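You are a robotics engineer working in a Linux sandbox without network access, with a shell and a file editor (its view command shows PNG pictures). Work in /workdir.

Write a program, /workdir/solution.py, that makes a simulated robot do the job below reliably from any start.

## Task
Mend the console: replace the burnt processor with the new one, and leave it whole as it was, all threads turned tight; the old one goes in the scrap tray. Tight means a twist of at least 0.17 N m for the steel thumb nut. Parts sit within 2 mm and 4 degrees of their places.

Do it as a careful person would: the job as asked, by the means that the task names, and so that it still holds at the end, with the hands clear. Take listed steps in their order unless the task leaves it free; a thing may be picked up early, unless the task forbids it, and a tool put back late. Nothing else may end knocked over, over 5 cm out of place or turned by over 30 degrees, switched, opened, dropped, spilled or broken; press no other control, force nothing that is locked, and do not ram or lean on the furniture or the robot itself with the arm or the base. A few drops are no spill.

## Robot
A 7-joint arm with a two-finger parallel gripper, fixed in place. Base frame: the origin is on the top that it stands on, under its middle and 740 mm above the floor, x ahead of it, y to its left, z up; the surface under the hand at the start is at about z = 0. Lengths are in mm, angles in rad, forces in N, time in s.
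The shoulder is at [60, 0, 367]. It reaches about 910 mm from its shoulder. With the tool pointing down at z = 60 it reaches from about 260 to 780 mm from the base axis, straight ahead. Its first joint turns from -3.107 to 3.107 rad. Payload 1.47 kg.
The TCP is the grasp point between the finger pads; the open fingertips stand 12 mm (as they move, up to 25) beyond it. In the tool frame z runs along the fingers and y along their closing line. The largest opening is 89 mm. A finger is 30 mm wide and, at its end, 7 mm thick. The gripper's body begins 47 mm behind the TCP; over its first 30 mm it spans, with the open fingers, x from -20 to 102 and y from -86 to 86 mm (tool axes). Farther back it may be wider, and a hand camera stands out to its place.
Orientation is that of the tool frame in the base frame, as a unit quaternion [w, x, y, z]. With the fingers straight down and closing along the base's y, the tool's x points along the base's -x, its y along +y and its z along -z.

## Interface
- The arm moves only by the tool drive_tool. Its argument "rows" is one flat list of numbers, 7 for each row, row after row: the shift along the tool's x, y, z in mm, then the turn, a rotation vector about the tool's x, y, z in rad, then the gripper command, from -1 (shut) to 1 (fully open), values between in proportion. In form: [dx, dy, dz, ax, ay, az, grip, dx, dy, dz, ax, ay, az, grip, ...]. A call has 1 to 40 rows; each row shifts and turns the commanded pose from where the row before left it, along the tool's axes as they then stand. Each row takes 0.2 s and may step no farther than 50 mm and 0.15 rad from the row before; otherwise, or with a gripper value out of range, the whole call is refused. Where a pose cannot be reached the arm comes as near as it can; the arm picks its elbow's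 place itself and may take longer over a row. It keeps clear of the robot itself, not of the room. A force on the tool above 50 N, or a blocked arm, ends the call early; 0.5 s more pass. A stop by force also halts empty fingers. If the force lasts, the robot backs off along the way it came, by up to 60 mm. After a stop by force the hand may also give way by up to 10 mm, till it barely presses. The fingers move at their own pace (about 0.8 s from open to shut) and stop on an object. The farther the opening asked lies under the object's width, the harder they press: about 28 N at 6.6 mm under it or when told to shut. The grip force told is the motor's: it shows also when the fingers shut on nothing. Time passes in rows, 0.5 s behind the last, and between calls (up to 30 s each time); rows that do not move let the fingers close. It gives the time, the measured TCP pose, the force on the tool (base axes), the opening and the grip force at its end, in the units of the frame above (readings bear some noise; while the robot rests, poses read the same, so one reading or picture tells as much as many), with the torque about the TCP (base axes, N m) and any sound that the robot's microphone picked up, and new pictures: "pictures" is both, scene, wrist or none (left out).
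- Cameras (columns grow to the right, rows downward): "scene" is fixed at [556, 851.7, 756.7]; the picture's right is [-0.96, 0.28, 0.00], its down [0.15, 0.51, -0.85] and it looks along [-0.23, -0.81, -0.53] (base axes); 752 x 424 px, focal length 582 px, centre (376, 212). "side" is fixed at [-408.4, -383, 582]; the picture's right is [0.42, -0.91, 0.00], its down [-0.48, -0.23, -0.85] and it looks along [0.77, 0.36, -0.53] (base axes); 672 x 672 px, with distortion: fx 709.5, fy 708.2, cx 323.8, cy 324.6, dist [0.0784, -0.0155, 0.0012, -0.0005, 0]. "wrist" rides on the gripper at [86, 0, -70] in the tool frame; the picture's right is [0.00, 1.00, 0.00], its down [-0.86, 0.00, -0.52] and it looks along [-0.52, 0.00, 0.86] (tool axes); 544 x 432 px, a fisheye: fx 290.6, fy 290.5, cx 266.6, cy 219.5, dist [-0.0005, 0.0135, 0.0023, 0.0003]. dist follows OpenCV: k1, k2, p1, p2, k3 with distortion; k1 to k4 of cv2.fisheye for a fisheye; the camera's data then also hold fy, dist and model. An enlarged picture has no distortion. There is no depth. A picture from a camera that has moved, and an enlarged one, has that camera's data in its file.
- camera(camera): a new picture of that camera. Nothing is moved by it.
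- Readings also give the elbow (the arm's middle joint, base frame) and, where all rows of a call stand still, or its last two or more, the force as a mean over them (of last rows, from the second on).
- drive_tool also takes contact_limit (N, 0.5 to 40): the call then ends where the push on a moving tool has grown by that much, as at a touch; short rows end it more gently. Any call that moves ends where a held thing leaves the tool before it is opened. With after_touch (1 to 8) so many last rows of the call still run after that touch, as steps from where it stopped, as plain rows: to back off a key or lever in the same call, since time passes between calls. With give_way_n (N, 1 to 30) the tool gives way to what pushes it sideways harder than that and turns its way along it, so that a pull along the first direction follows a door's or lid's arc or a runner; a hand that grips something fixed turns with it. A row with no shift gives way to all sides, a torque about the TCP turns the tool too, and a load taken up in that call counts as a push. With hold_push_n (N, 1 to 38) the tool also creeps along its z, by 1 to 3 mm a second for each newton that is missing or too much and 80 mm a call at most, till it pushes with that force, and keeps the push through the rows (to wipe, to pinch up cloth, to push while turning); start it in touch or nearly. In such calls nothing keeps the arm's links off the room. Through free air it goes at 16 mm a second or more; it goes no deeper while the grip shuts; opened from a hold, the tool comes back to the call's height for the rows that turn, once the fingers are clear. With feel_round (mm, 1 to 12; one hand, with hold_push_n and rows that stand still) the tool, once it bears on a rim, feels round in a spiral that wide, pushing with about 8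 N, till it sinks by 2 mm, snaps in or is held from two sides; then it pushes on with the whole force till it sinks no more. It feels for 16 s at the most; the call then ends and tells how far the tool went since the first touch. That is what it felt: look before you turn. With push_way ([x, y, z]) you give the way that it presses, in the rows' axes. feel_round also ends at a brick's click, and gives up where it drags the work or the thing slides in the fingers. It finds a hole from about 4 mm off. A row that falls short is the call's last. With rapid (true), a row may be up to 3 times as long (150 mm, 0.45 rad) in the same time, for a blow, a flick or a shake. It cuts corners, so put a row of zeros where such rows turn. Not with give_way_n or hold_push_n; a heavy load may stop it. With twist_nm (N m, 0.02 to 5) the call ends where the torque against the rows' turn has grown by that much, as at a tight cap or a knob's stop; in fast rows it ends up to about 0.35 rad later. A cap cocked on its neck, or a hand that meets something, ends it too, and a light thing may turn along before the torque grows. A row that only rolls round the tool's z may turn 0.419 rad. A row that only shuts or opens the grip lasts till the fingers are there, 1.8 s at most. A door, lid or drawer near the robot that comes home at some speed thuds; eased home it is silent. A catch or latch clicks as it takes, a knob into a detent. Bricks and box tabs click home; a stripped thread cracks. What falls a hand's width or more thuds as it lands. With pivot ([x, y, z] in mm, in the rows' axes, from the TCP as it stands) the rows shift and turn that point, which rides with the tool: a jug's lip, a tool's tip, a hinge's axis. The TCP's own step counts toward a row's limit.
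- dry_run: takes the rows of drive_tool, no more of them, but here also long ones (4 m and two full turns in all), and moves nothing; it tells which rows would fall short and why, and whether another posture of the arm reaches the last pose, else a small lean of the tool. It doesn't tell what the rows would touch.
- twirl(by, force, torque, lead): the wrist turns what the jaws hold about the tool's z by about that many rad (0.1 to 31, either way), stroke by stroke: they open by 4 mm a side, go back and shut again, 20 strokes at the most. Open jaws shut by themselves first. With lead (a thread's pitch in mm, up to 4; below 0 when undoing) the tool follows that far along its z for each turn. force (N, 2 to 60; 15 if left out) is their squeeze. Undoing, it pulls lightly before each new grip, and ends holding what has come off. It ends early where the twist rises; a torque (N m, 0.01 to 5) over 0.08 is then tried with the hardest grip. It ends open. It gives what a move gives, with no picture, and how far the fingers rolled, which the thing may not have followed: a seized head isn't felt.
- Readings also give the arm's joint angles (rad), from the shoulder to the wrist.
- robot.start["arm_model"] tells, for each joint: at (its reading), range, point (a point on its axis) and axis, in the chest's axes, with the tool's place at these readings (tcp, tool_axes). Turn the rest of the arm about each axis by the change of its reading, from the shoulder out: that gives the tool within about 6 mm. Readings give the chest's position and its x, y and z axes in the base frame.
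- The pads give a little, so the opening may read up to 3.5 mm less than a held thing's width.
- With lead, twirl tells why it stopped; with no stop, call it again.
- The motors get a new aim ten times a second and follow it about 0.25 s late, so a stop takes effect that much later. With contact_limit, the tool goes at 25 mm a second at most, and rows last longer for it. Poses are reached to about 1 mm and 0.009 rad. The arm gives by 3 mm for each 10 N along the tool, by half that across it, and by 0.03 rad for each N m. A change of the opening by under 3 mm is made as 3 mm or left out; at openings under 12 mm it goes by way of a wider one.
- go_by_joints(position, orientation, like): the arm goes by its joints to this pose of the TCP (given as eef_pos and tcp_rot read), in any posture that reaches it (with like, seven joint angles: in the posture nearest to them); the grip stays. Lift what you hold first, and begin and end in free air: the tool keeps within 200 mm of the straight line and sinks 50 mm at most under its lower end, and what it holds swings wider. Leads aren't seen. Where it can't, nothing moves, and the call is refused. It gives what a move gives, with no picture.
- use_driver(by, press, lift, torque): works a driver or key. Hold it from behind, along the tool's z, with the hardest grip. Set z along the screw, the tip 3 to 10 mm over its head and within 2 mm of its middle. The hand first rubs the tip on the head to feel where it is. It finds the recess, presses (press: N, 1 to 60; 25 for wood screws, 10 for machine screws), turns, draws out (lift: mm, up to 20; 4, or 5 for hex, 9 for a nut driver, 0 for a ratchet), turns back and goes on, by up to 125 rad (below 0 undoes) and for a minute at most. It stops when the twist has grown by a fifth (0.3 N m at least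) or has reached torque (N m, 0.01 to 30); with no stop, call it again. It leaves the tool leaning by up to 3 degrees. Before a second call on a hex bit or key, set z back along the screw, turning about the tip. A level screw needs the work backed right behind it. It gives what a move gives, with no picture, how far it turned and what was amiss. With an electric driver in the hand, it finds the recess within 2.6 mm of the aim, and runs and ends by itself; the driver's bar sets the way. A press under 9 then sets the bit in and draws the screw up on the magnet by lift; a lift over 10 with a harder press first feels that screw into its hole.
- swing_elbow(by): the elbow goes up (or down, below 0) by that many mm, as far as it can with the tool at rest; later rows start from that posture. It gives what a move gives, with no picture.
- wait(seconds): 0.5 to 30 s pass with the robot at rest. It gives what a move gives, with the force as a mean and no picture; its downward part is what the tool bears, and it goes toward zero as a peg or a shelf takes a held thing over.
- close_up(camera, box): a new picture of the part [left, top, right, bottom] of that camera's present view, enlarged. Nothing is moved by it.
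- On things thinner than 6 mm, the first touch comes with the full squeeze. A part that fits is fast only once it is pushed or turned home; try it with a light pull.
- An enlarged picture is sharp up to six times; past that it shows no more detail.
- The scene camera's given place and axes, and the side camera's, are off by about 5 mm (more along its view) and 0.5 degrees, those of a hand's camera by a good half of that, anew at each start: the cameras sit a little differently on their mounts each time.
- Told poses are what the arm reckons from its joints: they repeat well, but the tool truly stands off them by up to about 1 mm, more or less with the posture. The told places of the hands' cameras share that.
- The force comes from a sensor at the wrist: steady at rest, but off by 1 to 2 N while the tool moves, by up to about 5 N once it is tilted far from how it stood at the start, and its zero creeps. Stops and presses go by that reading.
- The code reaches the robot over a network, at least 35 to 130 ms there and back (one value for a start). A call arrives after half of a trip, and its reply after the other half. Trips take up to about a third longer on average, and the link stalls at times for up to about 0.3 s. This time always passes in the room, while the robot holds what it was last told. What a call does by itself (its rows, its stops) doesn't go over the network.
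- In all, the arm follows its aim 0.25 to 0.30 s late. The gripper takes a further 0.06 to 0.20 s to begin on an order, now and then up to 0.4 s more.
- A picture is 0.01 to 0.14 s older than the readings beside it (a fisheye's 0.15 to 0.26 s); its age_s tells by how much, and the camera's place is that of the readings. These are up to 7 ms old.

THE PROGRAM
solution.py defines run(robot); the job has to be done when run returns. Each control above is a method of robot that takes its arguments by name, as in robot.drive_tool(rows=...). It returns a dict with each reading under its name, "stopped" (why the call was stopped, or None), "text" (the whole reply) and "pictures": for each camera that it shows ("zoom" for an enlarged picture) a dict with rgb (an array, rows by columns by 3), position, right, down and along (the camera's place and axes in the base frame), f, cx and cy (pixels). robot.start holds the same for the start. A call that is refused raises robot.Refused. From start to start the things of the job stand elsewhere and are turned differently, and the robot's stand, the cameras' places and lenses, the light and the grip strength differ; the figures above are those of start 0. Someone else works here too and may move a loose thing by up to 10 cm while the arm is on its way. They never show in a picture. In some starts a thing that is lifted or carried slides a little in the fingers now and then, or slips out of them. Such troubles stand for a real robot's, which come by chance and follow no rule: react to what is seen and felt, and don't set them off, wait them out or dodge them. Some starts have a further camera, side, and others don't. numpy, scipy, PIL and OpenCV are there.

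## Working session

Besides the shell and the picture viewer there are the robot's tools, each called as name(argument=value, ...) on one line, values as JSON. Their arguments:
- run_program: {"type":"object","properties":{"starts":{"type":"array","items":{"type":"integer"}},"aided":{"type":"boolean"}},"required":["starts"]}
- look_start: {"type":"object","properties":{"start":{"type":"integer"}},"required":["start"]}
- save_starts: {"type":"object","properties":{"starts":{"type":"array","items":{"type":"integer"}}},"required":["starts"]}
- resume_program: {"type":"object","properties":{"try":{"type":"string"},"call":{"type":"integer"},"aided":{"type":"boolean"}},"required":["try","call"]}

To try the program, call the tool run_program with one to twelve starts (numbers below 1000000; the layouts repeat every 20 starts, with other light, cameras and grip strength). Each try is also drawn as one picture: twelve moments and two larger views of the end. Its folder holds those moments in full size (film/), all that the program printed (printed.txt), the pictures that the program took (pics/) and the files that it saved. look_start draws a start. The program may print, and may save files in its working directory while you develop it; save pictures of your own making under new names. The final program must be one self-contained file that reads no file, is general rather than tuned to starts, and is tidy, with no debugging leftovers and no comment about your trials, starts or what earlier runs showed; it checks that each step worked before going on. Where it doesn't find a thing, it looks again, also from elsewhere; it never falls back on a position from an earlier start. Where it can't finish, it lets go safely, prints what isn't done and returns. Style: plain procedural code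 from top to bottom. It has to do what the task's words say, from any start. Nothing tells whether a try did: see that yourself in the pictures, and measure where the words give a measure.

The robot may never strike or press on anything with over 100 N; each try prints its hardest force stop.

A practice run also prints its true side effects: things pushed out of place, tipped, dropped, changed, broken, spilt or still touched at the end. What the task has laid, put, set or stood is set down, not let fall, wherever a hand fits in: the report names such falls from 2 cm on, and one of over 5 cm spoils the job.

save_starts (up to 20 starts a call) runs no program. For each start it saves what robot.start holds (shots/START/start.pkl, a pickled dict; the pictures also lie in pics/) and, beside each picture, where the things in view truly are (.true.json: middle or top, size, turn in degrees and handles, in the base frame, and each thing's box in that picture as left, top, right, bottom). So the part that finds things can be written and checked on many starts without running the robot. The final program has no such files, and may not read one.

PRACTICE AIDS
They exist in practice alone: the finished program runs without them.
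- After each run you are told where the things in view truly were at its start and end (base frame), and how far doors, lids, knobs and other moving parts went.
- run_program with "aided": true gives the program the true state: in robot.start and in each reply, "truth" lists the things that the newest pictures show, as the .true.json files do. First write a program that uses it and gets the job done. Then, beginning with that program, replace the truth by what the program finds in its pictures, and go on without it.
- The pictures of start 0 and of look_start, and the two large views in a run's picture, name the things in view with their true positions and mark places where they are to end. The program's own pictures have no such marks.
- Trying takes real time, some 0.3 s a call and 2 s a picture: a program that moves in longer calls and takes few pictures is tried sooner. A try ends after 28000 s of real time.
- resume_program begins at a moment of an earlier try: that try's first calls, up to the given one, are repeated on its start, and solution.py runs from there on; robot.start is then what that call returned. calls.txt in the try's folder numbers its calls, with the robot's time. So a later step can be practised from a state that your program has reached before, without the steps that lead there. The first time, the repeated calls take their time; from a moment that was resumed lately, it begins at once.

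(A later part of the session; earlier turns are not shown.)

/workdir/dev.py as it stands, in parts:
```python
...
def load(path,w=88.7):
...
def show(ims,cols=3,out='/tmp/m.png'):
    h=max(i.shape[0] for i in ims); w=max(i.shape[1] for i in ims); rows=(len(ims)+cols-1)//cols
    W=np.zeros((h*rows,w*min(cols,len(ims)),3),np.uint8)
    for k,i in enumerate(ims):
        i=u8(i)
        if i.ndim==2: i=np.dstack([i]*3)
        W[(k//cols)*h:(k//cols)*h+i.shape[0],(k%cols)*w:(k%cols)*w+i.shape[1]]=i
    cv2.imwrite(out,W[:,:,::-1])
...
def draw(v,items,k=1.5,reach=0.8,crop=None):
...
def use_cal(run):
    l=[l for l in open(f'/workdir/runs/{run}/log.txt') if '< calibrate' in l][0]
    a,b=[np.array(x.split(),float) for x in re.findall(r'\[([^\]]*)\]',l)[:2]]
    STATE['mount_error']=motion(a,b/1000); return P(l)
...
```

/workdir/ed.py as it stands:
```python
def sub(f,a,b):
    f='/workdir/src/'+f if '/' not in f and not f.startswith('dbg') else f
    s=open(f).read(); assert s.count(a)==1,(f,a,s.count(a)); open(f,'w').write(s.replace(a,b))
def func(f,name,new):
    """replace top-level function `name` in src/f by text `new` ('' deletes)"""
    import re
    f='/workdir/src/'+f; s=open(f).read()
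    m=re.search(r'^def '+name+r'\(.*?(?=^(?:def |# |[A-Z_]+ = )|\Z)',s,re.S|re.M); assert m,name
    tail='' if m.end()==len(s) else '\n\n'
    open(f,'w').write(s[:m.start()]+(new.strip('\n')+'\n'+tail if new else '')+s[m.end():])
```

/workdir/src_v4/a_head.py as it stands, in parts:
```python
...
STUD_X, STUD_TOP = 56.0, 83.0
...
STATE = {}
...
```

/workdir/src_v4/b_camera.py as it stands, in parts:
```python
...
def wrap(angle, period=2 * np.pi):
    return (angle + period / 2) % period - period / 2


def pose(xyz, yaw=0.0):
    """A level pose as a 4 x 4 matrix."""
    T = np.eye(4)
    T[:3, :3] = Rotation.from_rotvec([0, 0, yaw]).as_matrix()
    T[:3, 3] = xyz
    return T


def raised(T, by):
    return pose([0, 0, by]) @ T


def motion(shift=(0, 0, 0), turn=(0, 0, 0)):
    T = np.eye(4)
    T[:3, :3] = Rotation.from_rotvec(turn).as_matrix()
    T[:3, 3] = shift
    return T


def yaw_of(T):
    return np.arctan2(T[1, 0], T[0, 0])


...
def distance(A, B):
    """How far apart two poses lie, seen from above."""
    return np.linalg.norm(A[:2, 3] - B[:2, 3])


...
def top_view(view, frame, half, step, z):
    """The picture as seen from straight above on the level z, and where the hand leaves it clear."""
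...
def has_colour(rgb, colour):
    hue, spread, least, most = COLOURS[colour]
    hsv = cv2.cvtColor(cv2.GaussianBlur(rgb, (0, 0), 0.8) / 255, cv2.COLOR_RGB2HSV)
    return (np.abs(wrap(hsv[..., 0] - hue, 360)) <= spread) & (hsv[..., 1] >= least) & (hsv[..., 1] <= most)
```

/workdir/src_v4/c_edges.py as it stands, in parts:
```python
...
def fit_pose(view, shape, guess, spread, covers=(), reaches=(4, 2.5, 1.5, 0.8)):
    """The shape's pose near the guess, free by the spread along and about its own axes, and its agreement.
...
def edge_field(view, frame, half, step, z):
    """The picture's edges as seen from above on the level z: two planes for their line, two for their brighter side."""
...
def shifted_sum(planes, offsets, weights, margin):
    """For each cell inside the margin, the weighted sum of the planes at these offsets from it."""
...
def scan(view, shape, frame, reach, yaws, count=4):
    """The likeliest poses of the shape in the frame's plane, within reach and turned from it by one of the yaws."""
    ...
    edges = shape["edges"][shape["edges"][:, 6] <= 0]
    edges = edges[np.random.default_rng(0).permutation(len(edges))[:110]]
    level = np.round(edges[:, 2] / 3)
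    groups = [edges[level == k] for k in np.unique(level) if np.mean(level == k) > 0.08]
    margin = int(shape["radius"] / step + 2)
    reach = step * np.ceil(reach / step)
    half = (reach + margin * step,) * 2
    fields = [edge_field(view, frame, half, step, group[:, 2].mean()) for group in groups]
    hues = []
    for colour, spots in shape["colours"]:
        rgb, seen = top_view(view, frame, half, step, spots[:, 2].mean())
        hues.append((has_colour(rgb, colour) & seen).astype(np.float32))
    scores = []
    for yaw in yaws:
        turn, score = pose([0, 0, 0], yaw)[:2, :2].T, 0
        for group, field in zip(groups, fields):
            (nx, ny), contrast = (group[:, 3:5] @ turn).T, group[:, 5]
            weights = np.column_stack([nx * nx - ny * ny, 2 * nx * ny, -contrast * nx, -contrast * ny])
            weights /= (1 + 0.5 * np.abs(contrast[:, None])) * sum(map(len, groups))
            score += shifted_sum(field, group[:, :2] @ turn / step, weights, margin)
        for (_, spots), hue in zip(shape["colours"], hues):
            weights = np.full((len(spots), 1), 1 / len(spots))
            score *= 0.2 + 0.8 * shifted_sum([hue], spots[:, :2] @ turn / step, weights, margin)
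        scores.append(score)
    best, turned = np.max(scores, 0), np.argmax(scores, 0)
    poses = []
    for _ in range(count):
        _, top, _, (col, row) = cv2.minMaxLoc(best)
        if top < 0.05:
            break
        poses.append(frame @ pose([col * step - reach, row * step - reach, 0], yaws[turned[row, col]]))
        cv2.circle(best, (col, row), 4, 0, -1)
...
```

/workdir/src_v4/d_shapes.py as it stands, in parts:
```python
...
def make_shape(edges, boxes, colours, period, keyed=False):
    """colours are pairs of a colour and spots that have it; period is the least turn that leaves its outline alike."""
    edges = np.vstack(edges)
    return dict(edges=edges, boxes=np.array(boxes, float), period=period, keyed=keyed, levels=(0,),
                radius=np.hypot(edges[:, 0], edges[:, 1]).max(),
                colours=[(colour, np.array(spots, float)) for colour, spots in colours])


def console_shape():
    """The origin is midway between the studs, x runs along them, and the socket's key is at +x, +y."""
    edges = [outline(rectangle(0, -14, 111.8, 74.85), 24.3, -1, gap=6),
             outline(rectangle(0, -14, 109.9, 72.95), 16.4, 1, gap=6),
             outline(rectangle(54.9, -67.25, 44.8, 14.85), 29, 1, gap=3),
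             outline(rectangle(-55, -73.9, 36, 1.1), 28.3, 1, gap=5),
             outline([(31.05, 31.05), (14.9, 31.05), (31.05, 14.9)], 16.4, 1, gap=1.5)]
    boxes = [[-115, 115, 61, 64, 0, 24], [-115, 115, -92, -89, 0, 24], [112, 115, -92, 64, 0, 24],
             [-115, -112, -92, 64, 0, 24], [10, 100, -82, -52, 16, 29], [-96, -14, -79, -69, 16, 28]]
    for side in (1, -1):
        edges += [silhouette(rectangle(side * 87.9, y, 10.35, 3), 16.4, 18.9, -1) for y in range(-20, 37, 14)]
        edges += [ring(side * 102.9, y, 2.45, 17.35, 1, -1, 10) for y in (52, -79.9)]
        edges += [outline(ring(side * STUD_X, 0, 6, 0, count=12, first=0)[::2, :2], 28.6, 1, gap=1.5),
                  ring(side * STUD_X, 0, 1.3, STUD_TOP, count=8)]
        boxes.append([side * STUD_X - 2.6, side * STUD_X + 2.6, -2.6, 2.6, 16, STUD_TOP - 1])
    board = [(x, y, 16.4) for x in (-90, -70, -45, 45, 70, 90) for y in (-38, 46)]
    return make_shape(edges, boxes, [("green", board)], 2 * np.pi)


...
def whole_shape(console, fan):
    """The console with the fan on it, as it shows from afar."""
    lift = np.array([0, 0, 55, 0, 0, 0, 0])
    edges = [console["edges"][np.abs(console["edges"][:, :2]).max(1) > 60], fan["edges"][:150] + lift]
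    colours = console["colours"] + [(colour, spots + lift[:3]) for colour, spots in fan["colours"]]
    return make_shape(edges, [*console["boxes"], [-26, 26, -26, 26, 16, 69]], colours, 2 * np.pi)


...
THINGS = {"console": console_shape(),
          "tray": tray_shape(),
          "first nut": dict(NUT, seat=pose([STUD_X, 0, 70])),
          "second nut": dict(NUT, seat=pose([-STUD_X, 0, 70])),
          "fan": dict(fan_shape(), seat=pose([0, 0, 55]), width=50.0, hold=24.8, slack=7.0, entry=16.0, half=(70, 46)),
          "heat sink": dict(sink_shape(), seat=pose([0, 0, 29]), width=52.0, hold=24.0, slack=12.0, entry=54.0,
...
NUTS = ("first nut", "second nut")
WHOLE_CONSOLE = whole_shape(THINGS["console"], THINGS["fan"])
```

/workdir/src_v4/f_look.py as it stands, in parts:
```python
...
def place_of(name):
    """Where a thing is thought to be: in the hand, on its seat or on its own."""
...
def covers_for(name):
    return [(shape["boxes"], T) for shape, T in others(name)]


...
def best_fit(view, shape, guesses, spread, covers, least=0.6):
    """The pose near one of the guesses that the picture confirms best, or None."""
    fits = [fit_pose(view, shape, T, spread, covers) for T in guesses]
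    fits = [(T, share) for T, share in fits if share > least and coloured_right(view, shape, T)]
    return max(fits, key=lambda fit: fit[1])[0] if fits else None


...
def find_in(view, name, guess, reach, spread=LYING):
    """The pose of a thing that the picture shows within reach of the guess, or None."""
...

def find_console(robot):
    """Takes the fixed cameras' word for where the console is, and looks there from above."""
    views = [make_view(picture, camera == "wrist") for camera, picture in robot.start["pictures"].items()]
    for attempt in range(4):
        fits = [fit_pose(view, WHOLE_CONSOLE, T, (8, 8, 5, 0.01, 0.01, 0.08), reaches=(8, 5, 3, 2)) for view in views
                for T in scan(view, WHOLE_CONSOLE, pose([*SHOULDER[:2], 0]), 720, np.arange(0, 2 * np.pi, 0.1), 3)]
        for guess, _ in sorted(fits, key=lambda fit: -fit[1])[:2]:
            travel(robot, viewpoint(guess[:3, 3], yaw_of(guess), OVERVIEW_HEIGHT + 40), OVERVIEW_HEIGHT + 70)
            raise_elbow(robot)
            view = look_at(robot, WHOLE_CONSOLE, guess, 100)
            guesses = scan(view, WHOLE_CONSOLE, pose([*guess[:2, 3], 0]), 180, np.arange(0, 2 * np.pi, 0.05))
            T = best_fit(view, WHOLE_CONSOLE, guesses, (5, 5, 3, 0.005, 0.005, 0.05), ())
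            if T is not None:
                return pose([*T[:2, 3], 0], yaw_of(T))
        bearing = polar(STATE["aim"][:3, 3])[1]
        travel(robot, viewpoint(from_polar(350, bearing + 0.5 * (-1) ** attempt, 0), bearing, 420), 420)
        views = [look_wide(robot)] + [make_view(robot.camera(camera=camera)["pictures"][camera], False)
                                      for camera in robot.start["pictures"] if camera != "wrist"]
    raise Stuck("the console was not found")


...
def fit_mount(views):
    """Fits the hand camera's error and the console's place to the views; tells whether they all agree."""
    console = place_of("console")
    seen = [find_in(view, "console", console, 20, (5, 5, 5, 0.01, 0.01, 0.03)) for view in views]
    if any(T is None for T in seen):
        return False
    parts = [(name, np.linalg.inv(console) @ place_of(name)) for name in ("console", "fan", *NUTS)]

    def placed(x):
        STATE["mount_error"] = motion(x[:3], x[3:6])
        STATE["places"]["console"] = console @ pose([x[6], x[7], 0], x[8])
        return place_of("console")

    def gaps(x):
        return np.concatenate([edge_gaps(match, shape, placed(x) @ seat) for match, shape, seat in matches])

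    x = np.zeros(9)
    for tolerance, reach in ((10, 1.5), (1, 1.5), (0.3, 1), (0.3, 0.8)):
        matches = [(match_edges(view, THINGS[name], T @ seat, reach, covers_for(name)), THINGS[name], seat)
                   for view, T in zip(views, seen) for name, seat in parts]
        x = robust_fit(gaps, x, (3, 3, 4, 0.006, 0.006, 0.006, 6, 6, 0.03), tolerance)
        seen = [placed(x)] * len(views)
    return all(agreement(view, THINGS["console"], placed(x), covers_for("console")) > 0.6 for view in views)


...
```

```bash
cd /workdir && awk '$1>=335 && $1<=480' runs/022_start138/log.txt | cut -c1-230 | grep -v "! drive_tool {'contact"; cat ed.py
```

```text
 341  524.0 ...< line_up H(272.5,79.7,66.3 h89.5 l0.0) = None err [ 0.83  0.3  -0.19] [-3.  3. -2.]
 342  526.0 ..< reach_for burnt processor = P(272.3,79.6,20.3 y89.5 t0.4) H(271.7,79.8,41.8 h89.4 l-0.2) j3 -0.0
 345  528.9 ...< measure_held [2 2 0.20] = True [ 0.13  0.04 21.53] [-4. -2.  2.] w44.0 q[0.93]
 346  530.2 ...< lower -10.00 6 = True H(272.1,80.1,51.7 h89.4 l-0.4) F[0.2, -0.5, 0.6] [0.47 10.09 0.01]
 347  531.7 ...< lower -17.83 6 = True H(271.8,80.2,69.4 h89.5 l-0.2) F[-0.3, 0.1, 0.9] [0.80 27.79 0.01]
 347  531.7 ..< lift burnt processor P(272.3,79.6,20.3 y89.5 t0.4) = True 
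 347  531.7 .< pick burnt processor = True 
 347  531.7 .> put_in_tray burnt processor
 347  531.7 ...< low_way H(317.0,-164.7,25.5 h-3.9 l0.1) = [21] 
 352  536.0 ...DROP burnt processor at [320.6, 78.5, 70.1] local [ -1. -48.] w0.0 T[284.0, 79.0, 28.0]y-94.0t7
 353  537.5 ..< set_down P(317.2,-164.6,4.0 y-4.0 t0.0) = False 
 353  537.5 .< put_in_tray burnt processor = None 
 356  542.6 ..< sight tray P(317.2,-164.6,-0.0 y176.0 t0.0) = P(317.2,-164.4,-0.0 y176.0 t0.0) q[1.0, 1.0, 1.0]
 356  542.6 .< locate tray = P(317.2,-164.4,-0.0 y176.0 t0.0) q[1.0, 1.0, 1.0] T[318.0, -165.0, 4.0]y86.0tNone T[318.0, -165.0, 11.0]y-94.0t0
 359  547.8 ..< sight burnt processor P(320.0,79.0,0.0 y77.6 t0.0) = None q[0.41, 0.46, 0.21, 0.2]
 363  551.3 ...< sight burnt processor P(275.9,67.5,3.0 y177.2 t0.0) = None q[0.61, 0.63, 0.6, 0.63]
 365  553.6 ...< sight burnt processor P(278.0,75.5,3.0 y89.4 t0.0) = P(279.4,76.0,11.8 y86.0 t0.3) q[0.71, 0.72, 0.27, 0.24]
 365  553.6 ..< spot_in burnt processor = P(279.4,76.0,11.8 y86.0 t0.3) 
 368  557.3 ..< sight burnt processor P(279.4,76.0,11.8 y86.0 t0.3) = P(282.7,79.1,22.8 y83.8 t0.8) q[0.81, 0.88, 0.57, 0.63]
 368  557.3 .< locate burnt processor = P(282.7,79.1,22.8 y83.8 t0.8) q[0.81, 0.88, 0.57, 0.63] T[284.0, 79.0, 28.0]y-94.0t7
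 368  557.3 .> pick burnt processor
 371  561.4 ....< sight burnt processor P(282.7,79.1,22.8 y83.8 t0.8) = P(282.5,79.4,23.0 y83.8 t1.2) q[0.87, 0.87, 0.66, 0.65]
 371  561.4 ...< locate burnt processor = P(282.5,79.4,23.0 y83.8 t1.2) q[0.87, 0.87, 0.66, 0.65] T[284.0, 79.0, 28.0]y-94.0t7
 377  571.4 ...< line_up H(281.9,79.4,68.9 h83.8 l0.0) = None err [ 0.29 -0.07  0.55] [ 3. -3. -4.]
 378  573.7 ..< reach_for burnt processor = P(282.5,79.4,23.0 y83.8 t1.2) H(282.8,80.0,45.3 h83.5 l0.2) j3 0.1
 379  575.0 ..! drive_tool {} [282.6, 78.8, 49.8] w44.0 F[1.0, -2.1, 4.1] j[ 0.1 -1.2] stopped in row 1: the force on the tool passed its limit at 86 N (the readings are from after the stop); the commanded pose is now the measured
 381  576.6 ...< measure_held [2 2 0.20] = True [-2.02  0.89 24.4 ] [-134.   -8.    6.] w44.0 q[0.36, 0.91, 0.58, 0.4]
 382  579.9 ...< lower -10.00 6 = True H(282.9,79.8,57.5 h83.5 l0.3) F[-0.2, -0.3, 0.6] [11.17 13.01 0.13]
 383  581.1 ...< lower -14.92 6 = True H(282.8,79.7,72.6 h83.5 l0.4) F[-0.1, -0.2, 1.0] [11.12 28.10 0.13]
 383  581.1 ..< lift burnt processor P(282.5,79.4,23.0 y83.8 t1.2) = True 
 383  581.1 .< pick burnt processor = True 
 383  581.1 .> put_in_tray burnt processor
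 383  581.1 ...< low_way H(318.9,-166.9,28.3 h-3.6 l0.5) = [20] 
 386  586.9 ...< measure_held  = True [-2.05  0.83 24.02] [-142.   -2.    4.] w44.0 q[0.74, 0.74, 0.4, 0.35]
 391  592.9 ...DROP burnt processor at [320.7, -166.3, 56.8] local [-245.  -51.] w0.0 T[316.0, -169.0, 9.0]y174.0t0
 391  592.9 ...< measure_held  = False [-2.05  0.83 24.02] [-142.   -2.    4.] w0.0 q[0.74, 0.74, 0.4, 0.35]
 392  594.4 ..< set_down P(317.2,-164.4,4.0 y-4.0 t0.0) = False 
 392  594.4 .< put_in_tray burnt processor = None 
 395  599.0 ..< sight tray P(317.2,-164.4,-0.0 y176.0 t0.0) = P(317.1,-164.5,-0.0 y176.1 t0.0) q[1.0, 1.0, 1.0]
 395  599.0 .< locate tray = P(317.1,-164.5,-0.0 y176.1 t0.0) q[1.0, 1.0, 1.0] T[318.0, -165.0, 4.0]y86.0tNone T[318.0, -165.0, 11.0]y-94.0t0
 398  603.8 ..< sight burnt processor P(318.4,-165.0,0.0 y-3.8 t0.0) = P(314.8,-167.8,4.0 y-6.7 t0.0) q[0.49, 0.99, 0.99, 0.99]
 398  603.8 .< locate burnt processor = P(314.8,-167.8,4.0 y-6.7 t0.0) q[0.49, 0.99, 0.99, 0.99] T[316.0, -169.0, 9.0]y174.0t0
 398  603.8 < scrap burnt processor = None 
 398  603.8 > put_on new processor
 398  603.8 .> pick new processor
 401  610.8 ....< sight new processor P(157.7,280.0,10.0 y89.6 t0.0) = P(157.6,280.1,10.0 y89.4 t0.0) q[1.0, 1.0, 1.0, 1.0]
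 401  610.8 ...< locate new processor = P(157.6,280.1,10.0 y89.4 t0.0) q[1.0, 1.0, 1.0, 1.0] T[158.0, 280.0, 15.0]y-90.0t0
 407  621.5 ...< line_up H(157.6,280.1,56.0 h89.4 l0.0) = None err [ 0.16 -0.13  0.4 ] [ 3. -0.  4.]
 408  623.5 ..< reach_for new processor = P(157.6,280.1,10.0 y89.4 t0.0) H(158.1,279.9,31.1 h89.7 l0.2) j3 -0.0
 411  626.4 ...< measure_held [2 2 0.20] = True [-0.7   0.05 21.16] [-4. -8.  5.] w43.5 q[0.99]
 412  627.8 ...< lower -10.00 6 = True H(157.1,280.1,40.9 h89.7 l0.2) F[-0.1, -0.4, 1.1] [230.61 -0.35 0.01]
 413  629.6 ...< lower -28.27 6 = True H(157.5,279.6,69.3 h89.7 l0.2) F[0.0, -0.1, 1.0] [229.98 28.05 0.01]
 413  629.6 ..< lift new processor P(157.6,280.1,10.0 y89.4 t0.0) = True 
 413  629.6 .< pick new processor = True 
 413  629.6 .> put_on_seat new processor
 413  629.6 ..< low_way H(272.5,80.3,41.2 h89.7 l0.4) = [26] 
 416  636.8 ..< sight console P(272.4,79.7,0.1 y89.4 t0.0) = P(272.3,80.0,0.0 y89.3 t0.1) q[0.84]
 418  638.1 ..< measure_held  = True [-0.52  0.24 21.63] [ -0. -11.   8.] w43.5 q[0.98]
 421  640.8 ..< sight console P(272.3,80.0,0.0 y89.3 t0.0) = P(272.2,80.2,0.2 y89.3 t0.1) q[0.85]
 423  642.1 ..< measure_held  = True [-0.47  0.07 21.77] [  0. -14.   7.] w43.5 q[0.99]
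 427  646.5 ..< line_up H(272.1,80.3,49.0 h89.7 l0.8) = None err [ 0.09 -0.31 -0.31] [ 3.  6. -3.]
 428  648.4 ..< lower 9.69 4 = False H(272.3,79.8,41.8 h89.6 l1.1) F[0.2, 0.1, 1.6] [0.42 -0.21 0.01]
 430  649.5 ..< measure_held  = True [-0.54 -0.09 21.37] [ -6. -16.   5.] w44.0 q[0.99]
 431  651.3 ..< lower 6 12 = False H(272.5,79.8,41.6 h89.6 l1.0) F[-0.1, 0.2, 1.5] [0.52 -0.01 0.00]
 433  654.5 ..< lower -98.40 6 = False H(277.4,88.7,41.2 h89.3 l1.6) F[0.1, -0.6, 1.3] 
 433  654.5 .< put_on_seat new processor = None 
 436  659.1 ...< sight console P(272.2,80.2,0.2 y89.3 t0.0) = P(273.0,80.8,0.2 y89.0 t0.0) q[0.89]
 438  660.4 ...< sight_on_seat new processor = P(273.3,80.6,20.4 y88.9 t0.3) q[1.0, 1.0, 1.0] T[274.0, 80.0, 25.0]y-91.0t0
 438  660.4 ..< locate new processor = P(273.3,80.6,20.4 y88.9 t0.3) q[1.0, 1.0, 1.0] T[274.0, 80.0, 25.0]y-91.0t0
 438  660.4 .< sits_right new processor = True 
 438  660.4 < put_on new processor = None 
 438  660.4 > put_on heat sink
 438  660.4 .> pick heat sink
 441  667.1 ....< sight heat sink P(65.1,291.0,0.0 y89.9 t0.0) = P(65.1,290.4,0.0 y89.9 t0.0) q[0.95, 0.95, 0.95]
 441  667.1 ...< locate heat sink = P(65.1,290.4,0.0 y89.9 t0.0) q[0.95, 0.95, 0.95] T[65.0, 291.0, 19.0]y-90.0t0
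 451  685.0 ...< line_up H(65.2,290.4,49.0 h89.9 l0.0) = None err [-0.12 -0.27  0.29] [ 3. -0. -3.]
 452  687.2 ..< reach_for heat sink = P(65.1,290.4,0.0 y89.9 t0.0) H(65.7,290.4,24.1 h90.2 l0.1) j3 -0.5
 455  690.0 ...< measure_held [2 2 0.20] = True [-0.21 -0.05 24.17] [ 3. -6.  5.] w52.0 q[0.92]
 456  691.2 ...< lower -10.00 6 = True H(65.3,290.5,34.2 h90.2 l0.1) F[-0.3, -0.3, 0.3] [295.04 -19.16 0.02]
 457  696.3 ...< lower -105.80 6 = True H(64.9,291.1,139.7 h90.3 l0.1) F[-0.4, -0.3, 0.3] [295.75 86.34 0.02]
 457  696.3 ..< lift heat sink P(65.1,290.4,0.0 y89.9 t0.0) = True 
 457  696.3 .< pick heat sink = True 
 457  696.3 .> put_on_seat heat sink
 460  705.8 ..< sight console P(273.0,80.8,0.2 y89.0 t0.0) = P(273.0,80.5,0.2 y89.0 t0.0) q[0.86]
 462  707.1 ..< measure_held  = True [-1.400e-01  2.000e-02  2.353e+01] [ 3. -4.  7.] w52.0 q[0.93]
 465  710.2 ..< sight console P(273.0,80.5,0.2 y89.0 t0.0) = P(272.8,80.6,0.1 y89.0 t0.0) q[0.86]
 467  711.5 ..< measure_held  = True [-0.15 -0.04 23.63] [ 2. -4.  6.] w52.0 q[0.94]
 473  717.9 ..< line_up H(272.8,80.7,109.7 h89.4 l0.2) = None err [-0.26 -0.16  0.06] [ 5. -0. -0.]
 474  724.8 ..< lower 60.06 4 = False H(273.1,81.0,53.4 h89.4 l0.5) F[0.0, -0.4, 3.4] [0.57 0.66 0.00]
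 476  725.9 ..< measure_held  = True [ 0.12 -0.12 23.94] [ 1. -5.  7.] w52.0 q[0.97]
 478  731.3 ..< lower -86.70 6 = True H(273.1,80.5,139.7 h89.3 l0.3) F[-0.2, -0.1, 1.4] 
 478  731.3 .< put_on_seat heat sink = None 
def sub(f,a,b):
    f='/workdir/src/'+f if '/' not in f and not f.startswith('dbg') else f
    s=open(f).read(); assert s.count(a)==1,(f,a,s.count(a)); open(f,'w').write(s.replace(a,b))
def func(f,name,new):
    """replace top-level function `name` in src/f by text `new` ('' deletes)"""
    import re
    f='/workdir/src/'+f; s=open(f).read()
    m=re.search(r'^def '+name+r'\(.*?(?=^(?:def |# |[A-Z_]+ = )|\Z)',s,re.S|re.M); assert m,name
    tail='' if m.end()==len(s) else '\n\n'
    open(f,'w').write(s[:m.start()]+(new.strip('\n')+'\n'+tail if new else '')+s[m.end():])
```

```bash
cd /workdir && cat > e1.py <<'E'
import sys; sys.path.insert(0,'/workdir')
from ed import *
sub('f_look.py','''def find_console(robot):''','''def rough_fit(view, shape, guess, reach, yaws):
    """A pose or None, as the hand camera gives it before its calibration: the thing may seem too near or too far."""
    guesses = [T for up in range(-18, 19, 6) for T in scan(view, shape, raised(guess, up), reach, yaws, 2)]
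    return best_fit(view, shape, guesses, (5, 5, 5, 0.015, 0.015, 0.05), covers_for("console"))


def find_console(robot):''')
sub('f_look.py','''            guesses = scan(view, WHOLE_CONSOLE, pose([*guess[:2, 3], 0]), 180, np.arange(0, 2 * np.pi, 0.05))
            T = best_fit(view, WHOLE_CONSOLE, guesses, (5, 5, 3, 0.005, 0.005, 0.05), ())
''','''            T = rough_fit(view, WHOLE_CONSOLE, pose([*guess[:2, 3], 0]), 180, np.arange(0, 2 * np.pi, 0.05))
''')
sub('f_look.py','''    seen = [find_in(view, "console", console, 20, (5, 5, 5, 0.01, 0.01, 0.03)) for view in views]
''','''    seen = [rough_fit(view, THINGS["console"], console, 40, np.linspace(-0.1, 0.1, 11)) for view in views]
''')
sub('f_look.py','(3, 3, 4, 0.006, 0.006, 0.006, 6, 6, 0.03)','(3, 3, 5, 0.008, 0.008, 0.008, 10, 10, 0.03)')
E
python3 e1.py && cat > tcal.py <<'E'
exec(open('dev.py').read())
rng=np.random.default_rng(int(sys.argv[1]))
runs=sorted(glob.glob('/workdir/runs/0[12][049]_start*')+glob.glob('/workdir/runs/022*'))
runs=[r for r in runs if '121' not in r and '/010' not in r]
rng.shuffle(runs)
t0=time.time()
for d in runs:
    if time.time()-t0>500: break
    run=d.split('/')[-1]
    try: C=use_cal(run)
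    except Exception as e: continue
    M=STATE['mount_error'].copy()
    load(d+'/pics/000_wrist.png')
    zs=[f for f in sorted(glob.glob(d+'/pics/0[0-3]*_zoom.png'))][:5]
    want=motion(rng.normal(0,1,3)*[4,4,0]+[0,0,rng.choice([-1,1])*rng.uniform(8,17)],rng.normal(0,0.01,3))
    vs=[load(f) for f in zs]
    for v in vs: v['told']=v['told']@M@np.linalg.inv(want)
    STATE.update(mount_error=np.eye(4),places={},seated=set(),held=None)
    t=time.time()
    T=rough_fit(vs[0],WHOLE_CONSOLE,pose([*C[:2,3]+rng.normal(0,10,2),0]),180,np.arange(0,2*np.pi,0.05))
    if T is None: print(run,'NOT FOUND',np.round(want[:3,3])); continue
    t1=time.time()-t
    STATE['places']['console']=pose([*T[:2,3],0],yaw_of(T))
    STATE["seated"] = {"fan", "heat sink", "burnt processor", *NUTS}
    STATE["places"].update({name: place_of(name) for name in STATE["seated"]})
    ok=fit_mount(vs[1:])
    E=np.linalg.inv(want)@STATE['mount_error']
    print(run,ok,np.round(want[:3,3]),'err',np.round(E[:3,3],2),np.round(Rotation.from_matrix(E[:3,:3]).as_rotvec()*1000,1),round(distance(place_of('console'),C),2),f'{t1:.1f} {time.time()-t-t1:.1f}',flush=True)
E
(timeout 570 python3 tcal.py 1 > /tmp/c1.txt 2>&1 &) ; timeout 570 python3 tcal.py 2 > /tmp/c2.txt 2>&1; cat /tmp/c1.txt /tmp/c2.txt | grep -c True; cat /tmp/c1.txt /tmp/c2.txt | grep -v True; head -25 /tmp/c1.txt
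```

```text
28
014_start28 False [ 7. -0. 15.] err [ -7.01   0.32 -14.87] [-8.5 -0.3 -0.1] 8.35 11.8 21.9
014_start28 False [-8.  4. 14.] err [  7.91  -3.64 -13.5 ] [-7.7 -0.5  7.5] 10.85 7.6 19.4
019_start71 True [ -2.   8. -13.] err [ 0.18 -0.   -0.  ] [ 0.  -1.1  1.7] 0.04 11.8 20.5
019_start68 True [ -0.  -4. -13.] err [-0.02  0.01  0.  ] [ 0.1  0.1 -0.2] 0.02 9.8 18.1
020_start80 True [ -3.   3. -16.] err [ 1.07 -0.03 -0.01] [-0.1 -6.4 10.8] 0.04 11.7 20.6
014_start39 True [  1.  -4. -11.] err [-0.11  0.01  0.  ] [ 0.   0.7 -1.2] 0.04 12.3 23.0
020_start75 True [ 5. -1.  8.] err [0.53 0.01 0.  ] [ 0.1 -3.2  5.5] 0.06 9.8 22.8
020_start83 True [ 3.  1. 15.] err [0.71 0.01 0.01] [-0.1 -4.4  7.3] 0.05 7.0 23.8
020_start74 True [ 2.  4. 10.] err [-0.93  0.02  0.01] [-0.   5.7 -9.3] 0.03 11.4 24.1
022_start120 True [  1.  -3. -14.] err [ 0.4  -0.01 -0.01] [-0.  -2.5  4.1] 0.03 11.2 23.5
014_start28 False [ 7. -0. 15.] err [ -7.01   0.32 -14.87] [-8.5 -0.3 -0.1] 8.35 11.8 21.9
020_start81 True [ -4.   3. -15.] err [-1.4   0.04  0.01] [  0.2   8.4 -14. ] 0.05 7.3 20.9
019_start72 True [ 2. -3. 17.] err [ 0.26 -0.   -0.01] [ 0.  -1.5  2.6] 0.03 11.5 24.7
014_start20 True [-4.  0. 12.] err [-0.04 -0.01 -0.01] [-0.1  0.2 -0.3] 0.06 12.3 24.1
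019_start67 True [ -1.   2. -12.] err [ 0.36 -0.   -0.  ] [ 0.  -2.2  3.7] 0.0 8.7 25.1
014_start37 True [-5.  1. 14.] err [ 0.57  0.   -0.  ] [-0.1 -3.4  5.7] 0.03 10.8 25.0
014_start33 True [ 3.  8. 14.] err [ 1.47 -0.18 -0.02] [-0.7 -8.6 15.3] 0.14 11.5 24.6
```

```bash
cd /workdir && cat > t28.py <<'E'
exec(open('dev.py').read())
run='014_start28'; d='/workdir/runs/'+run
C=use_cal(run); M=STATE['mount_error'].copy(); print(M[:3,3],C[:3,3])
load(d+'/pics/000_wrist.png')
zs=[f for f in sorted(glob.glob(d+'/pics/0[0-3]*_zoom.png'))][:5]
ims=[]
for want in (M, motion([7,0,15])):
    vs=[load(f) for f in zs]
    for v in vs: v['told']=v['told']@M@np.linalg.inv(want)
    STATE.update(mount_error=np.eye(4),places={'console':C},held=None)
    STATE["seated"] = {"fan", "heat sink", "burnt processor", *NUTS}
    STATE["places"].update({name: place_of(name) for name in STATE["seated"]})
    for v in vs[1:]:
        gs=[T for up in range(-18, 19, 6) for T in scan(v, THINGS['console'], raised(C, up), 40, np.linspace(-0.1, 0.1, 11), 2)]
        fits=[fit_pose(v,THINGS['console'],g,(5, 5, 5, 0.015, 0.015, 0.05), covers_for("console")) for g in gs]
        T,q=max(fits,key=lambda f:f[1]); print(np.round(T[:3,3]-C[:3,3],1),round(q,2),np.round(sorted([f[1] for f in fits])[::-1][:6],2))
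        if want is not M: ims.append(draw(v,[(THINGS['console'],T,covers_for('console'))],1))
show(ims,4)
E
python3 t28.py
```

```text
[ 0.6  -0.08 -3.47] [ 251.1 -137.3    0. ]
[-2.7 -2.2 -2.7] 0.89 [0.89 0.89 0.89 0.57 0.5  0.49]
[-0.8  2.6 -2.9] 0.79 [0.79 0.79 0.46 0.43 0.29 0.28]
[-1.5 -5.2  6. ] 0.42 [0.42 0.39 0.37 0.3  0.3  0.28]
[-2.  -1.9 -2.6] 0.91 [0.91 0.91 0.91 0.9  0.64 0.63]
[ 0.5 10.4 12.7] 0.83 [0.83 0.83 0.83 0.6  0.45 0.41]
[ 9.3 -4.9 12.6] 0.73 [0.73 0.28 0.26 0.23 0.17 0.17]
[10.3  2.5 10.1] 0.5 [0.5  0.34 0.34 0.31 0.29 0.27]
[ 0.7 10.3 12.8] 0.87 [0.87 0.87 0.87 0.86 0.59 0.47]
```

View /tmp/m.png

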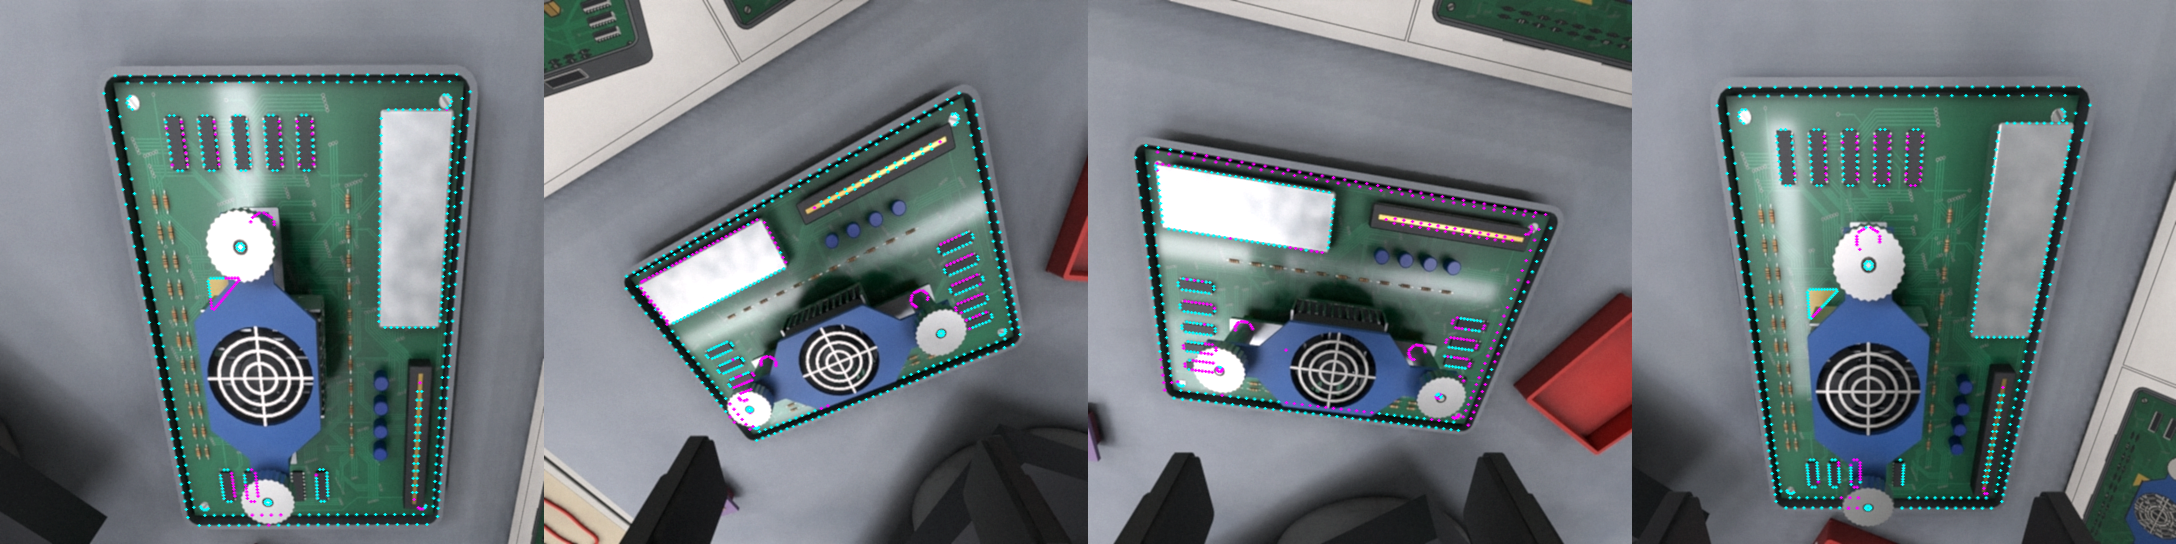

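```bash
cd /workdir && cat > t28.py <<'E'
exec(open('dev.py').read())
run='014_start28'; d='/workdir/runs/'+run
C=use_cal(run); M=STATE['mount_error'].copy(); print(M[:3,3],C[:3,3])
load(d+'/pics/000_wrist.png')
zs=[f for f in sorted(glob.glob(d+'/pics/0[0-3]*_zoom.png'))][:5]
v=load(zs[3])
STATE.update(mount_error=np.eye(4),places={'console':C},held=None)
for sh in (THINGS['console'],WHOLE_CONSOLE):
  T,q=fit_pose(v,sh,C,(5, 5, 5, 0.015, 0.015, 0.05)); print('direct',np.round(T[:3,3]-C[:3,3],1),round(wrap(yaw_of(T)-yaw_of(C)),3),round(q,2))
  for up in range(-12,13,6):
    for g in scan(v, sh, raised(C, up), 40, np.linspace(-0.1, 0.1, 11), 2):
        T,q=fit_pose(v,sh,g,(5, 5, 5, 0.015, 0.015, 0.05))
        print(up,np.round(g[:3,3]-C[:3,3],1),round(wrap(yaw_of(g)-yaw_of(C)),3),np.round(T[:3,3]-C[:3,3],1),round(q,2))
E
python3 t28.py
```

```text
[ 0.6  -0.08 -3.47] [ 251.1 -137.3    0. ]
direct [-2.1  1.6 -2.9] 0.007 0.68
-12 [-16.9  11.4 -12. ] -0.02 [-17.1  10.5 -10.6] 0.22
-12 [-11.2  18.4 -12. ] 0.0 [-12.   15.6  -9.9] 0.24
-6 [-13.4  13.5  -6. ] 0.0 [-12.4  12.1  -3. ] 0.31
-6 [-6.3  6.4 -6. ] -0.06 [-5.3  5.3 -3.6] 0.24
0 [-9.8 10.   0. ] 0.02 [-11.8  10.   -2.6] 0.3
0 [-4.9  5.   0. ] -0.06 [-4.7  4.7 -1.7] 0.24
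6 [-11.3   2.9   6. ] 0.04 [-11.1   2.8   6.7] 0.19
6 [-1.4 -5.6  6. ] 0.02 [-1.5 -5.2  5.9] 0.37
12 [-12.    0.8  12. ] 0.0 [-12.    0.4  13.4] 0.18
12 [-7.1 -4.2 12. ] -0.06 [-5.7 -5.1 12.5] 0.14
direct [-2.1  1.6 -2.8] 0.008 0.73
-12 [ -3.5   7.8 -12. ] -0.02 [ -4.2   7.3 -10.9] 0.31
-12 [-11.3   7.1 -12. ] -0.04 [-10.2   6.4 -10.5] 0.16
-6 [-6.3  6.4 -6. ] -0.06 [-5.5  5.6 -4.4] 0.26
-6 [-2.1  2.1 -6. ] 0.0 [-2.1  1.6 -2.8] 0.73
0 [-6.3  5.   0. ] -0.04 [-5.3  4.7 -2.4] 0.27
0 [-0.7  2.1  0. ] 0.0 [-2.1  1.6 -2.8] 0.73
6 [-4.2 -1.4  6. ] -0.04 [-3.2 -2.8  6.4] 0.19
6 [-1.4 -5.6  6. ] 0.02 [-1.3 -4.9  5.4] 0.38
12 [-1.5 -7.1 12. ] 0.02 [-2.5 -5.7  8.7] 0.36
12 [ 4.9 -0.7 12. ] -0.1 [ 6.4  0.9 11.2] 0.12
```

```bash
cd /workdir && cat > e2.py <<'E'
import sys; sys.path.insert(0,'/workdir')
from ed import *
func('f_look.py','rough_fit','''def console_in(view, guess, reach, yaws):
    """The whole console's pose or None. Until the hand camera is calibrated, it may seem too near or too far."""
    guesses = [T for up in range(-18, 19, 6) for T in scan(view, WHOLE_CONSOLE, raised(guess, up), reach, yaws, 3)]
    return best_fit(view, WHOLE_CONSOLE, guesses, (5, 5, 5, 0.015, 0.015, 0.05), ())
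''')
sub('f_look.py','rough_fit(view, WHOLE_CONSOLE, pose','console_in(view, pose')
sub('f_look.py','rough_fit(view, THINGS["console"], console,','console_in(view, console,')
sub('c_edges.py','''            weights = np.full((len(spots), 1), 1 / len(spots))
            score *= 0.2 + 0.8 * shifted_sum([hue], spots[:, :2] @ turn / step, weights, margin)
''','''            share = shifted_sum([hue], spots[:, :2] @ turn / step, np.full((len(spots), 1), 1 / len(spots)), margin)
            score *= np.minimum(0.2 + 1.3 * share, 1)
''')
sub('d_shapes.py','''    return make_shape(edges, [*console["boxes"], [-26, 26, -26, 26, 16, 69]], colours, 2 * np.pi)''',
'''    covers = [[-26, 26, -26, 26, 16, 69], *[[x - 10, x + 10, -10, 10, 74, STUD_TOP] for x in (STUD_X, -STUD_X)]]
    return make_shape(edges, [*console["boxes"], *covers], colours, 2 * np.pi)''')
E
python3 e2.py; python3 t28.py | awk '{print}' | head -22; sed -i 's/rough_fit(vs\[0\],WHOLE_CONSOLE,/console_in(vs[0],/; s/^runs=\[r for r in runs if.*/runs=[r for r in runs if "121" not in r and "\/010" not in r][int(sys.argv[1])%2::2]/' tcal.py
(timeout 560 python3 tcal.py 1 > /tmp/c1.txt 2>&1 &) ; timeout 550 python3 tcal.py 2 > /tmp/c2.txt 2>&1; cat /tmp/c1.txt /tmp/c2.txt | grep -c True; cat /tmp/c1.txt /tmp/c2.txt | grep -v True; head -5 /tmp/c1.txt
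```

```text
[ 0.6  -0.08 -3.47] [ 251.1 -137.3    0. ]
direct [-2.1  1.6 -2.9] 0.007 0.68
-12 [-11.2  18.4 -12. ] 0.0 [-12.   15.6  -9.9] 0.24
-12 [ -9.8  10.  -12. ] -0.08 [-8.1  9.4 -9. ] 0.16
-6 [-6.3  6.4 -6. ] -0.06 [-5.3  5.3 -3.6] 0.24
-6 [-13.4  13.5  -6. ] 0.0 [-12.4  12.1  -3. ] 0.31
0 [-4.9  5.   0. ] -0.06 [-4.7  4.7 -1.7] 0.24
0 [-10.6   2.2   0. ] -0.08 [-8.8  3.1 -0. ] 0.17
6 [-10.6   3.6   6. ] 0.02 [-11.    2.6   6.8] 0.21
6 [-8.5 -1.4  6. ] -0.08 [-7.5 -1.1  6.9] 0.14
12 [-7.1 -4.2 12. ] -0.06 [-5.7 -5.1 12.5] 0.14
12 [-12.    0.8  12. ] 0.0 [-12.    0.4  13.4] 0.18
direct [-2.1  1.6 -2.8] 0.008 0.83
-12 [-16.2   6.4 -12. ] 0.0 [-15.8   6.9 -12.3] 0.2
-12 [-17.6  10.7 -12. ] 0.02 [-16.9  10.7 -10.1] 0.21
-6 [-12.7  10.   -6. ] 0.02 [-11.8  10.7  -2.7] 0.33
-6 [-6.3  6.4 -6. ] -0.06 [-5.5  5.6 -4.3] 0.29
0 [-6.3  5.   0. ] -0.04 [-5.3  4.6 -2.3] 0.3
0 [-2.1  2.1  0. ] -0.1 [-2.5  1.4  0.8] 0.15
6 [-9.2  3.6  6. ] 0.02 [-10.3   2.7   6.5] 0.22
6 [-4.2 -1.4  6. ] -0.04 [-3.1 -2.6  6. ] 0.22
12 [-1.5 -7.1 12. ] 0.02 [-2.1 -5.4  8.6] 0.39
25
014_start28 False [-2.  2. 12.] err [  1.9   -2.3  -11.65] [ 7.8  2.6 -0.1] 11.39 11.2 27.9
019_start66 False [-0.  3. 12.] err [  0.56  -2.31 -12.11] [ 24.3 -12.   -0.7] 18.77 12.1 25.6
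014_start28 False [-2.  2. 12.] err [  1.9   -2.3  -11.65] [ 7.8  2.6 -0.1] 11.39 11.2 27.9
020_start74 True [  4. -11. -10.] err [-1.55  0.07  0.04] [  0.1   9.6 -15.9] 0.07 11.7 28.9
022_start128 True [ 8.  3. 13.] err [-0.01  0.01  0.  ] [ 0.1  0.1 -0.2] 0.04 11.5 25.3
020_start83 True [-0. -4. 15.] err [-0.22  0.01 -0.  ] [-0.   1.4 -2.2] 0.04 12.1 28.1
019_start67 True [ 3. -2. 16.] err [ 0.85 -0.01 -0.01] [-0.  -5.3  8.7] 0.03 12.8 27.4
```

```bash
cd /workdir && cat > t28b.py <<'E'
exec(open('dev.py').read())
run='014_start28'; d='/workdir/runs/'+run
C=use_cal(run)
load(d+'/pics/000_wrist.png')
zs=[f for f in sorted(glob.glob(d+'/pics/0[0-3]*_zoom.png'))][:5]
v=load(zs[3])
ims=[]
shape=WHOLE_CONSOLE
edges = shape["edges"][shape["edges"][:, 6] <= 0]
print(len(edges))
edges = edges[np.random.default_rng(0).permutation(len(edges))[:110]]
level = np.round(edges[:, 2] / 3)
print(np.unique(level,return_counts=True))
groups = [edges[level == k] for k in np.unique(level) if np.mean(level == k) > 0.08]
margin = int(shape["radius"] + 2); half=(20+margin,)*2
for g in groups:
    f=edge_field(v,C,half,1.0,g[:,2].mean())
    (nx, ny), contrast = (g[:, 3:5]).T, g[:, 5]
    weights = np.column_stack([nx * nx - ny * ny, 2 * nx * ny, -contrast * nx, -contrast * ny])
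    weights /= (1 + 0.5 * np.abs(contrast[:, None])) * len(g)
    s=shifted_sum(f,g[:,:2],weights,margin)
    print(g[:,2].mean().round(1),len(g),s[20,20].round(2),s.max().round(2),np.unravel_index(s.argmax(),s.shape))
    ims.append(cv2.resize(s*200+60,None,fx=8,fy=8,interpolation=0))
ims.append(top_view(v,C,half,1.0,16.4)[0])
show(ims,4)
E
python3 t28b.py
```

```text
710
(array([ 5.,  6.,  8.,  9., 10., 23.]), array([11, 40, 24,  4,  8, 23]))
16.4 11 1.3 1.3 (np.int64(20), np.int64(20))
18.5 40 0.76 0.76 (np.int64(20), np.int64(20))
24.3 24 1.32 1.32 (np.int64(20), np.int64(20))
70.0 23 0.73 0.78 (np.int64(21), np.int64(38))
```

View /tmp/m.png

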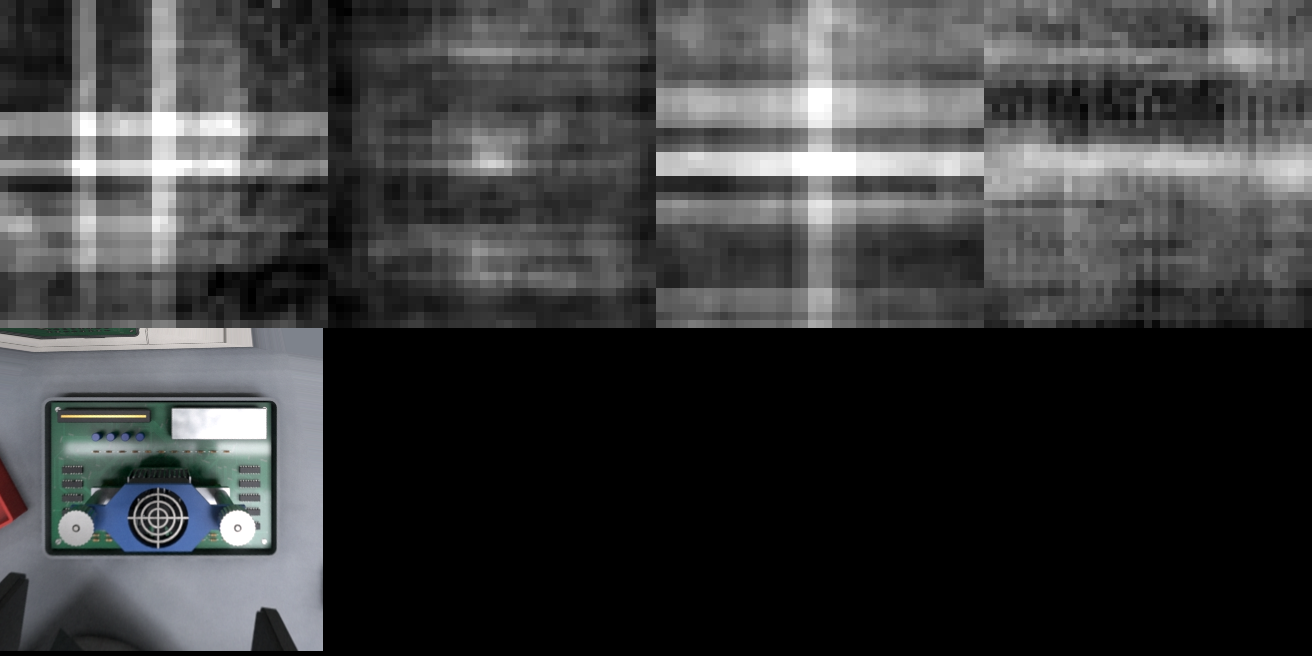

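```bash
cd /workdir && cat > e3.py <<'E'
import sys; sys.path.insert(0,'/workdir')
from ed import *
sub('c_edges.py','''            score *= np.minimum(0.2 + 1.3 * share, 1)
''','''            score *= 0.2 + 0.8 * share
''')
sub('c_edges.py','''    hues = []
''','''    hues, leeway = [], np.ones((2 * int(0.08 * shape["radius"] / step) + 1,) * 2, np.uint8)
''')
sub('c_edges.py','''hues.append((has_colour(rgb, colour) & seen).astype(np.float32))''','''hues.append(cv2.dilate((has_colour(rgb, colour) & seen).astype(np.float32), leeway))''')
sub('d_shapes.py','''for x in (-90, -70, -45, 45, 70, 90) for y in (-38, 46)]''','''for x in (-95, -70, -45, 45, 70, 95) for y in (-44, -28, 48)]''')
E
python3 e3.py; python3 t28.py | awk '{print}' | head -23
(timeout 560 python3 tcal.py 1 > /tmp/c1.txt 2>&1 &) ; timeout 550 python3 tcal.py 2 > /tmp/c2.txt 2>&1; cat /tmp/c1.txt /tmp/c2.txt | grep -c True; cat /tmp/c1.txt /tmp/c2.txt | grep -v True; grep -h "start28\|start66" /tmp/c1.txt /tmp/c2.txt
```

```text
[ 0.6  -0.08 -3.47] [ 251.1 -137.3    0. ]
direct [-2.1  1.6 -2.9] 0.007 0.68
-12 [  0.    5.7 -12. ] 0.02 [-1.8  2.4 -5.9] 0.51
-12 [ -3.5   7.8 -12. ] 0.0 [-3.   7.3 -9.8] 0.28
-6 [-1.4  1.4 -6. ] 0.02 [-2.1  1.6 -2.9] 0.68
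-6 [-5.6  5.7 -6. ] -0.04 [-5.   5.3 -4.4] 0.24
0 [-2.8  0.   0. ] 0.0 [-2.1  1.6 -2.9] 0.68
0 [0.7 3.5 0. ] 0.0 [-2.1  1.6 -2.9] 0.68
6 [-1.4 -5.6  6. ] 0.02 [-1.5 -5.2  5.9] 0.37
6 [5.  0.7 6. ] 0.02 [4.9 1.3 5.3] 0.39
12 [-0.1 -9.9 12. ] 0.02 [ -0.4 -10.7  12.7] 0.21
12 [-2.2 -6.4 12. ] 0.02 [-2.5 -5.9  9.8] 0.32
direct [-2.1  1.6 -2.8] 0.008 0.83
-12 [ -8.5   1.5 -12. ] 0.02 [-5.3  2.6 -7. ] 0.37
-12 [ -3.5   7.8 -12. ] 0.0 [-3.2  7.  -9.5] 0.34
-6 [-2.8  1.4 -6. ] 0.0 [-2.1  1.6 -2.8] 0.83
-6 [-0.7  5.  -6. ] 0.0 [-2.1  1.6 -2.8] 0.83
0 [0.  2.8 0. ] 0.02 [-2.1  1.6 -2.8] 0.83
0 [-3.5 -0.7  0. ] 0.0 [-2.1  1.6 -2.8] 0.83
6 [5.  0.7 6. ] 0.0 [4.5 1.  4.5] 0.45
6 [-0.7 -4.9  6. ] 0.02 [-1.3 -4.9  5.4] 0.43
12 [ 8.5  2.8 12. ] 0.04 [6.6 1.8 9.4] 0.3
12 [-2.2 -7.8 12. ] 0.02 [-2.1 -5.4  8.6] 0.4
28
014_start28 True [-2.  2. 12.] err [ 0.02 -0.01 -0.  ] [-0.  -0.2  0.2] 0.03 8.5 26.6
019_start66 True [-0.  3. 12.] err [0.45 0.02 0.  ] [ 0.1 -2.8  4.6] 0.04 11.2 26.6
020_start66 True [-3. -0. 15.] err [ 0.15 -0.   -0.  ] [-0.  -0.9  1.5] 0.03 10.4 21.4
```

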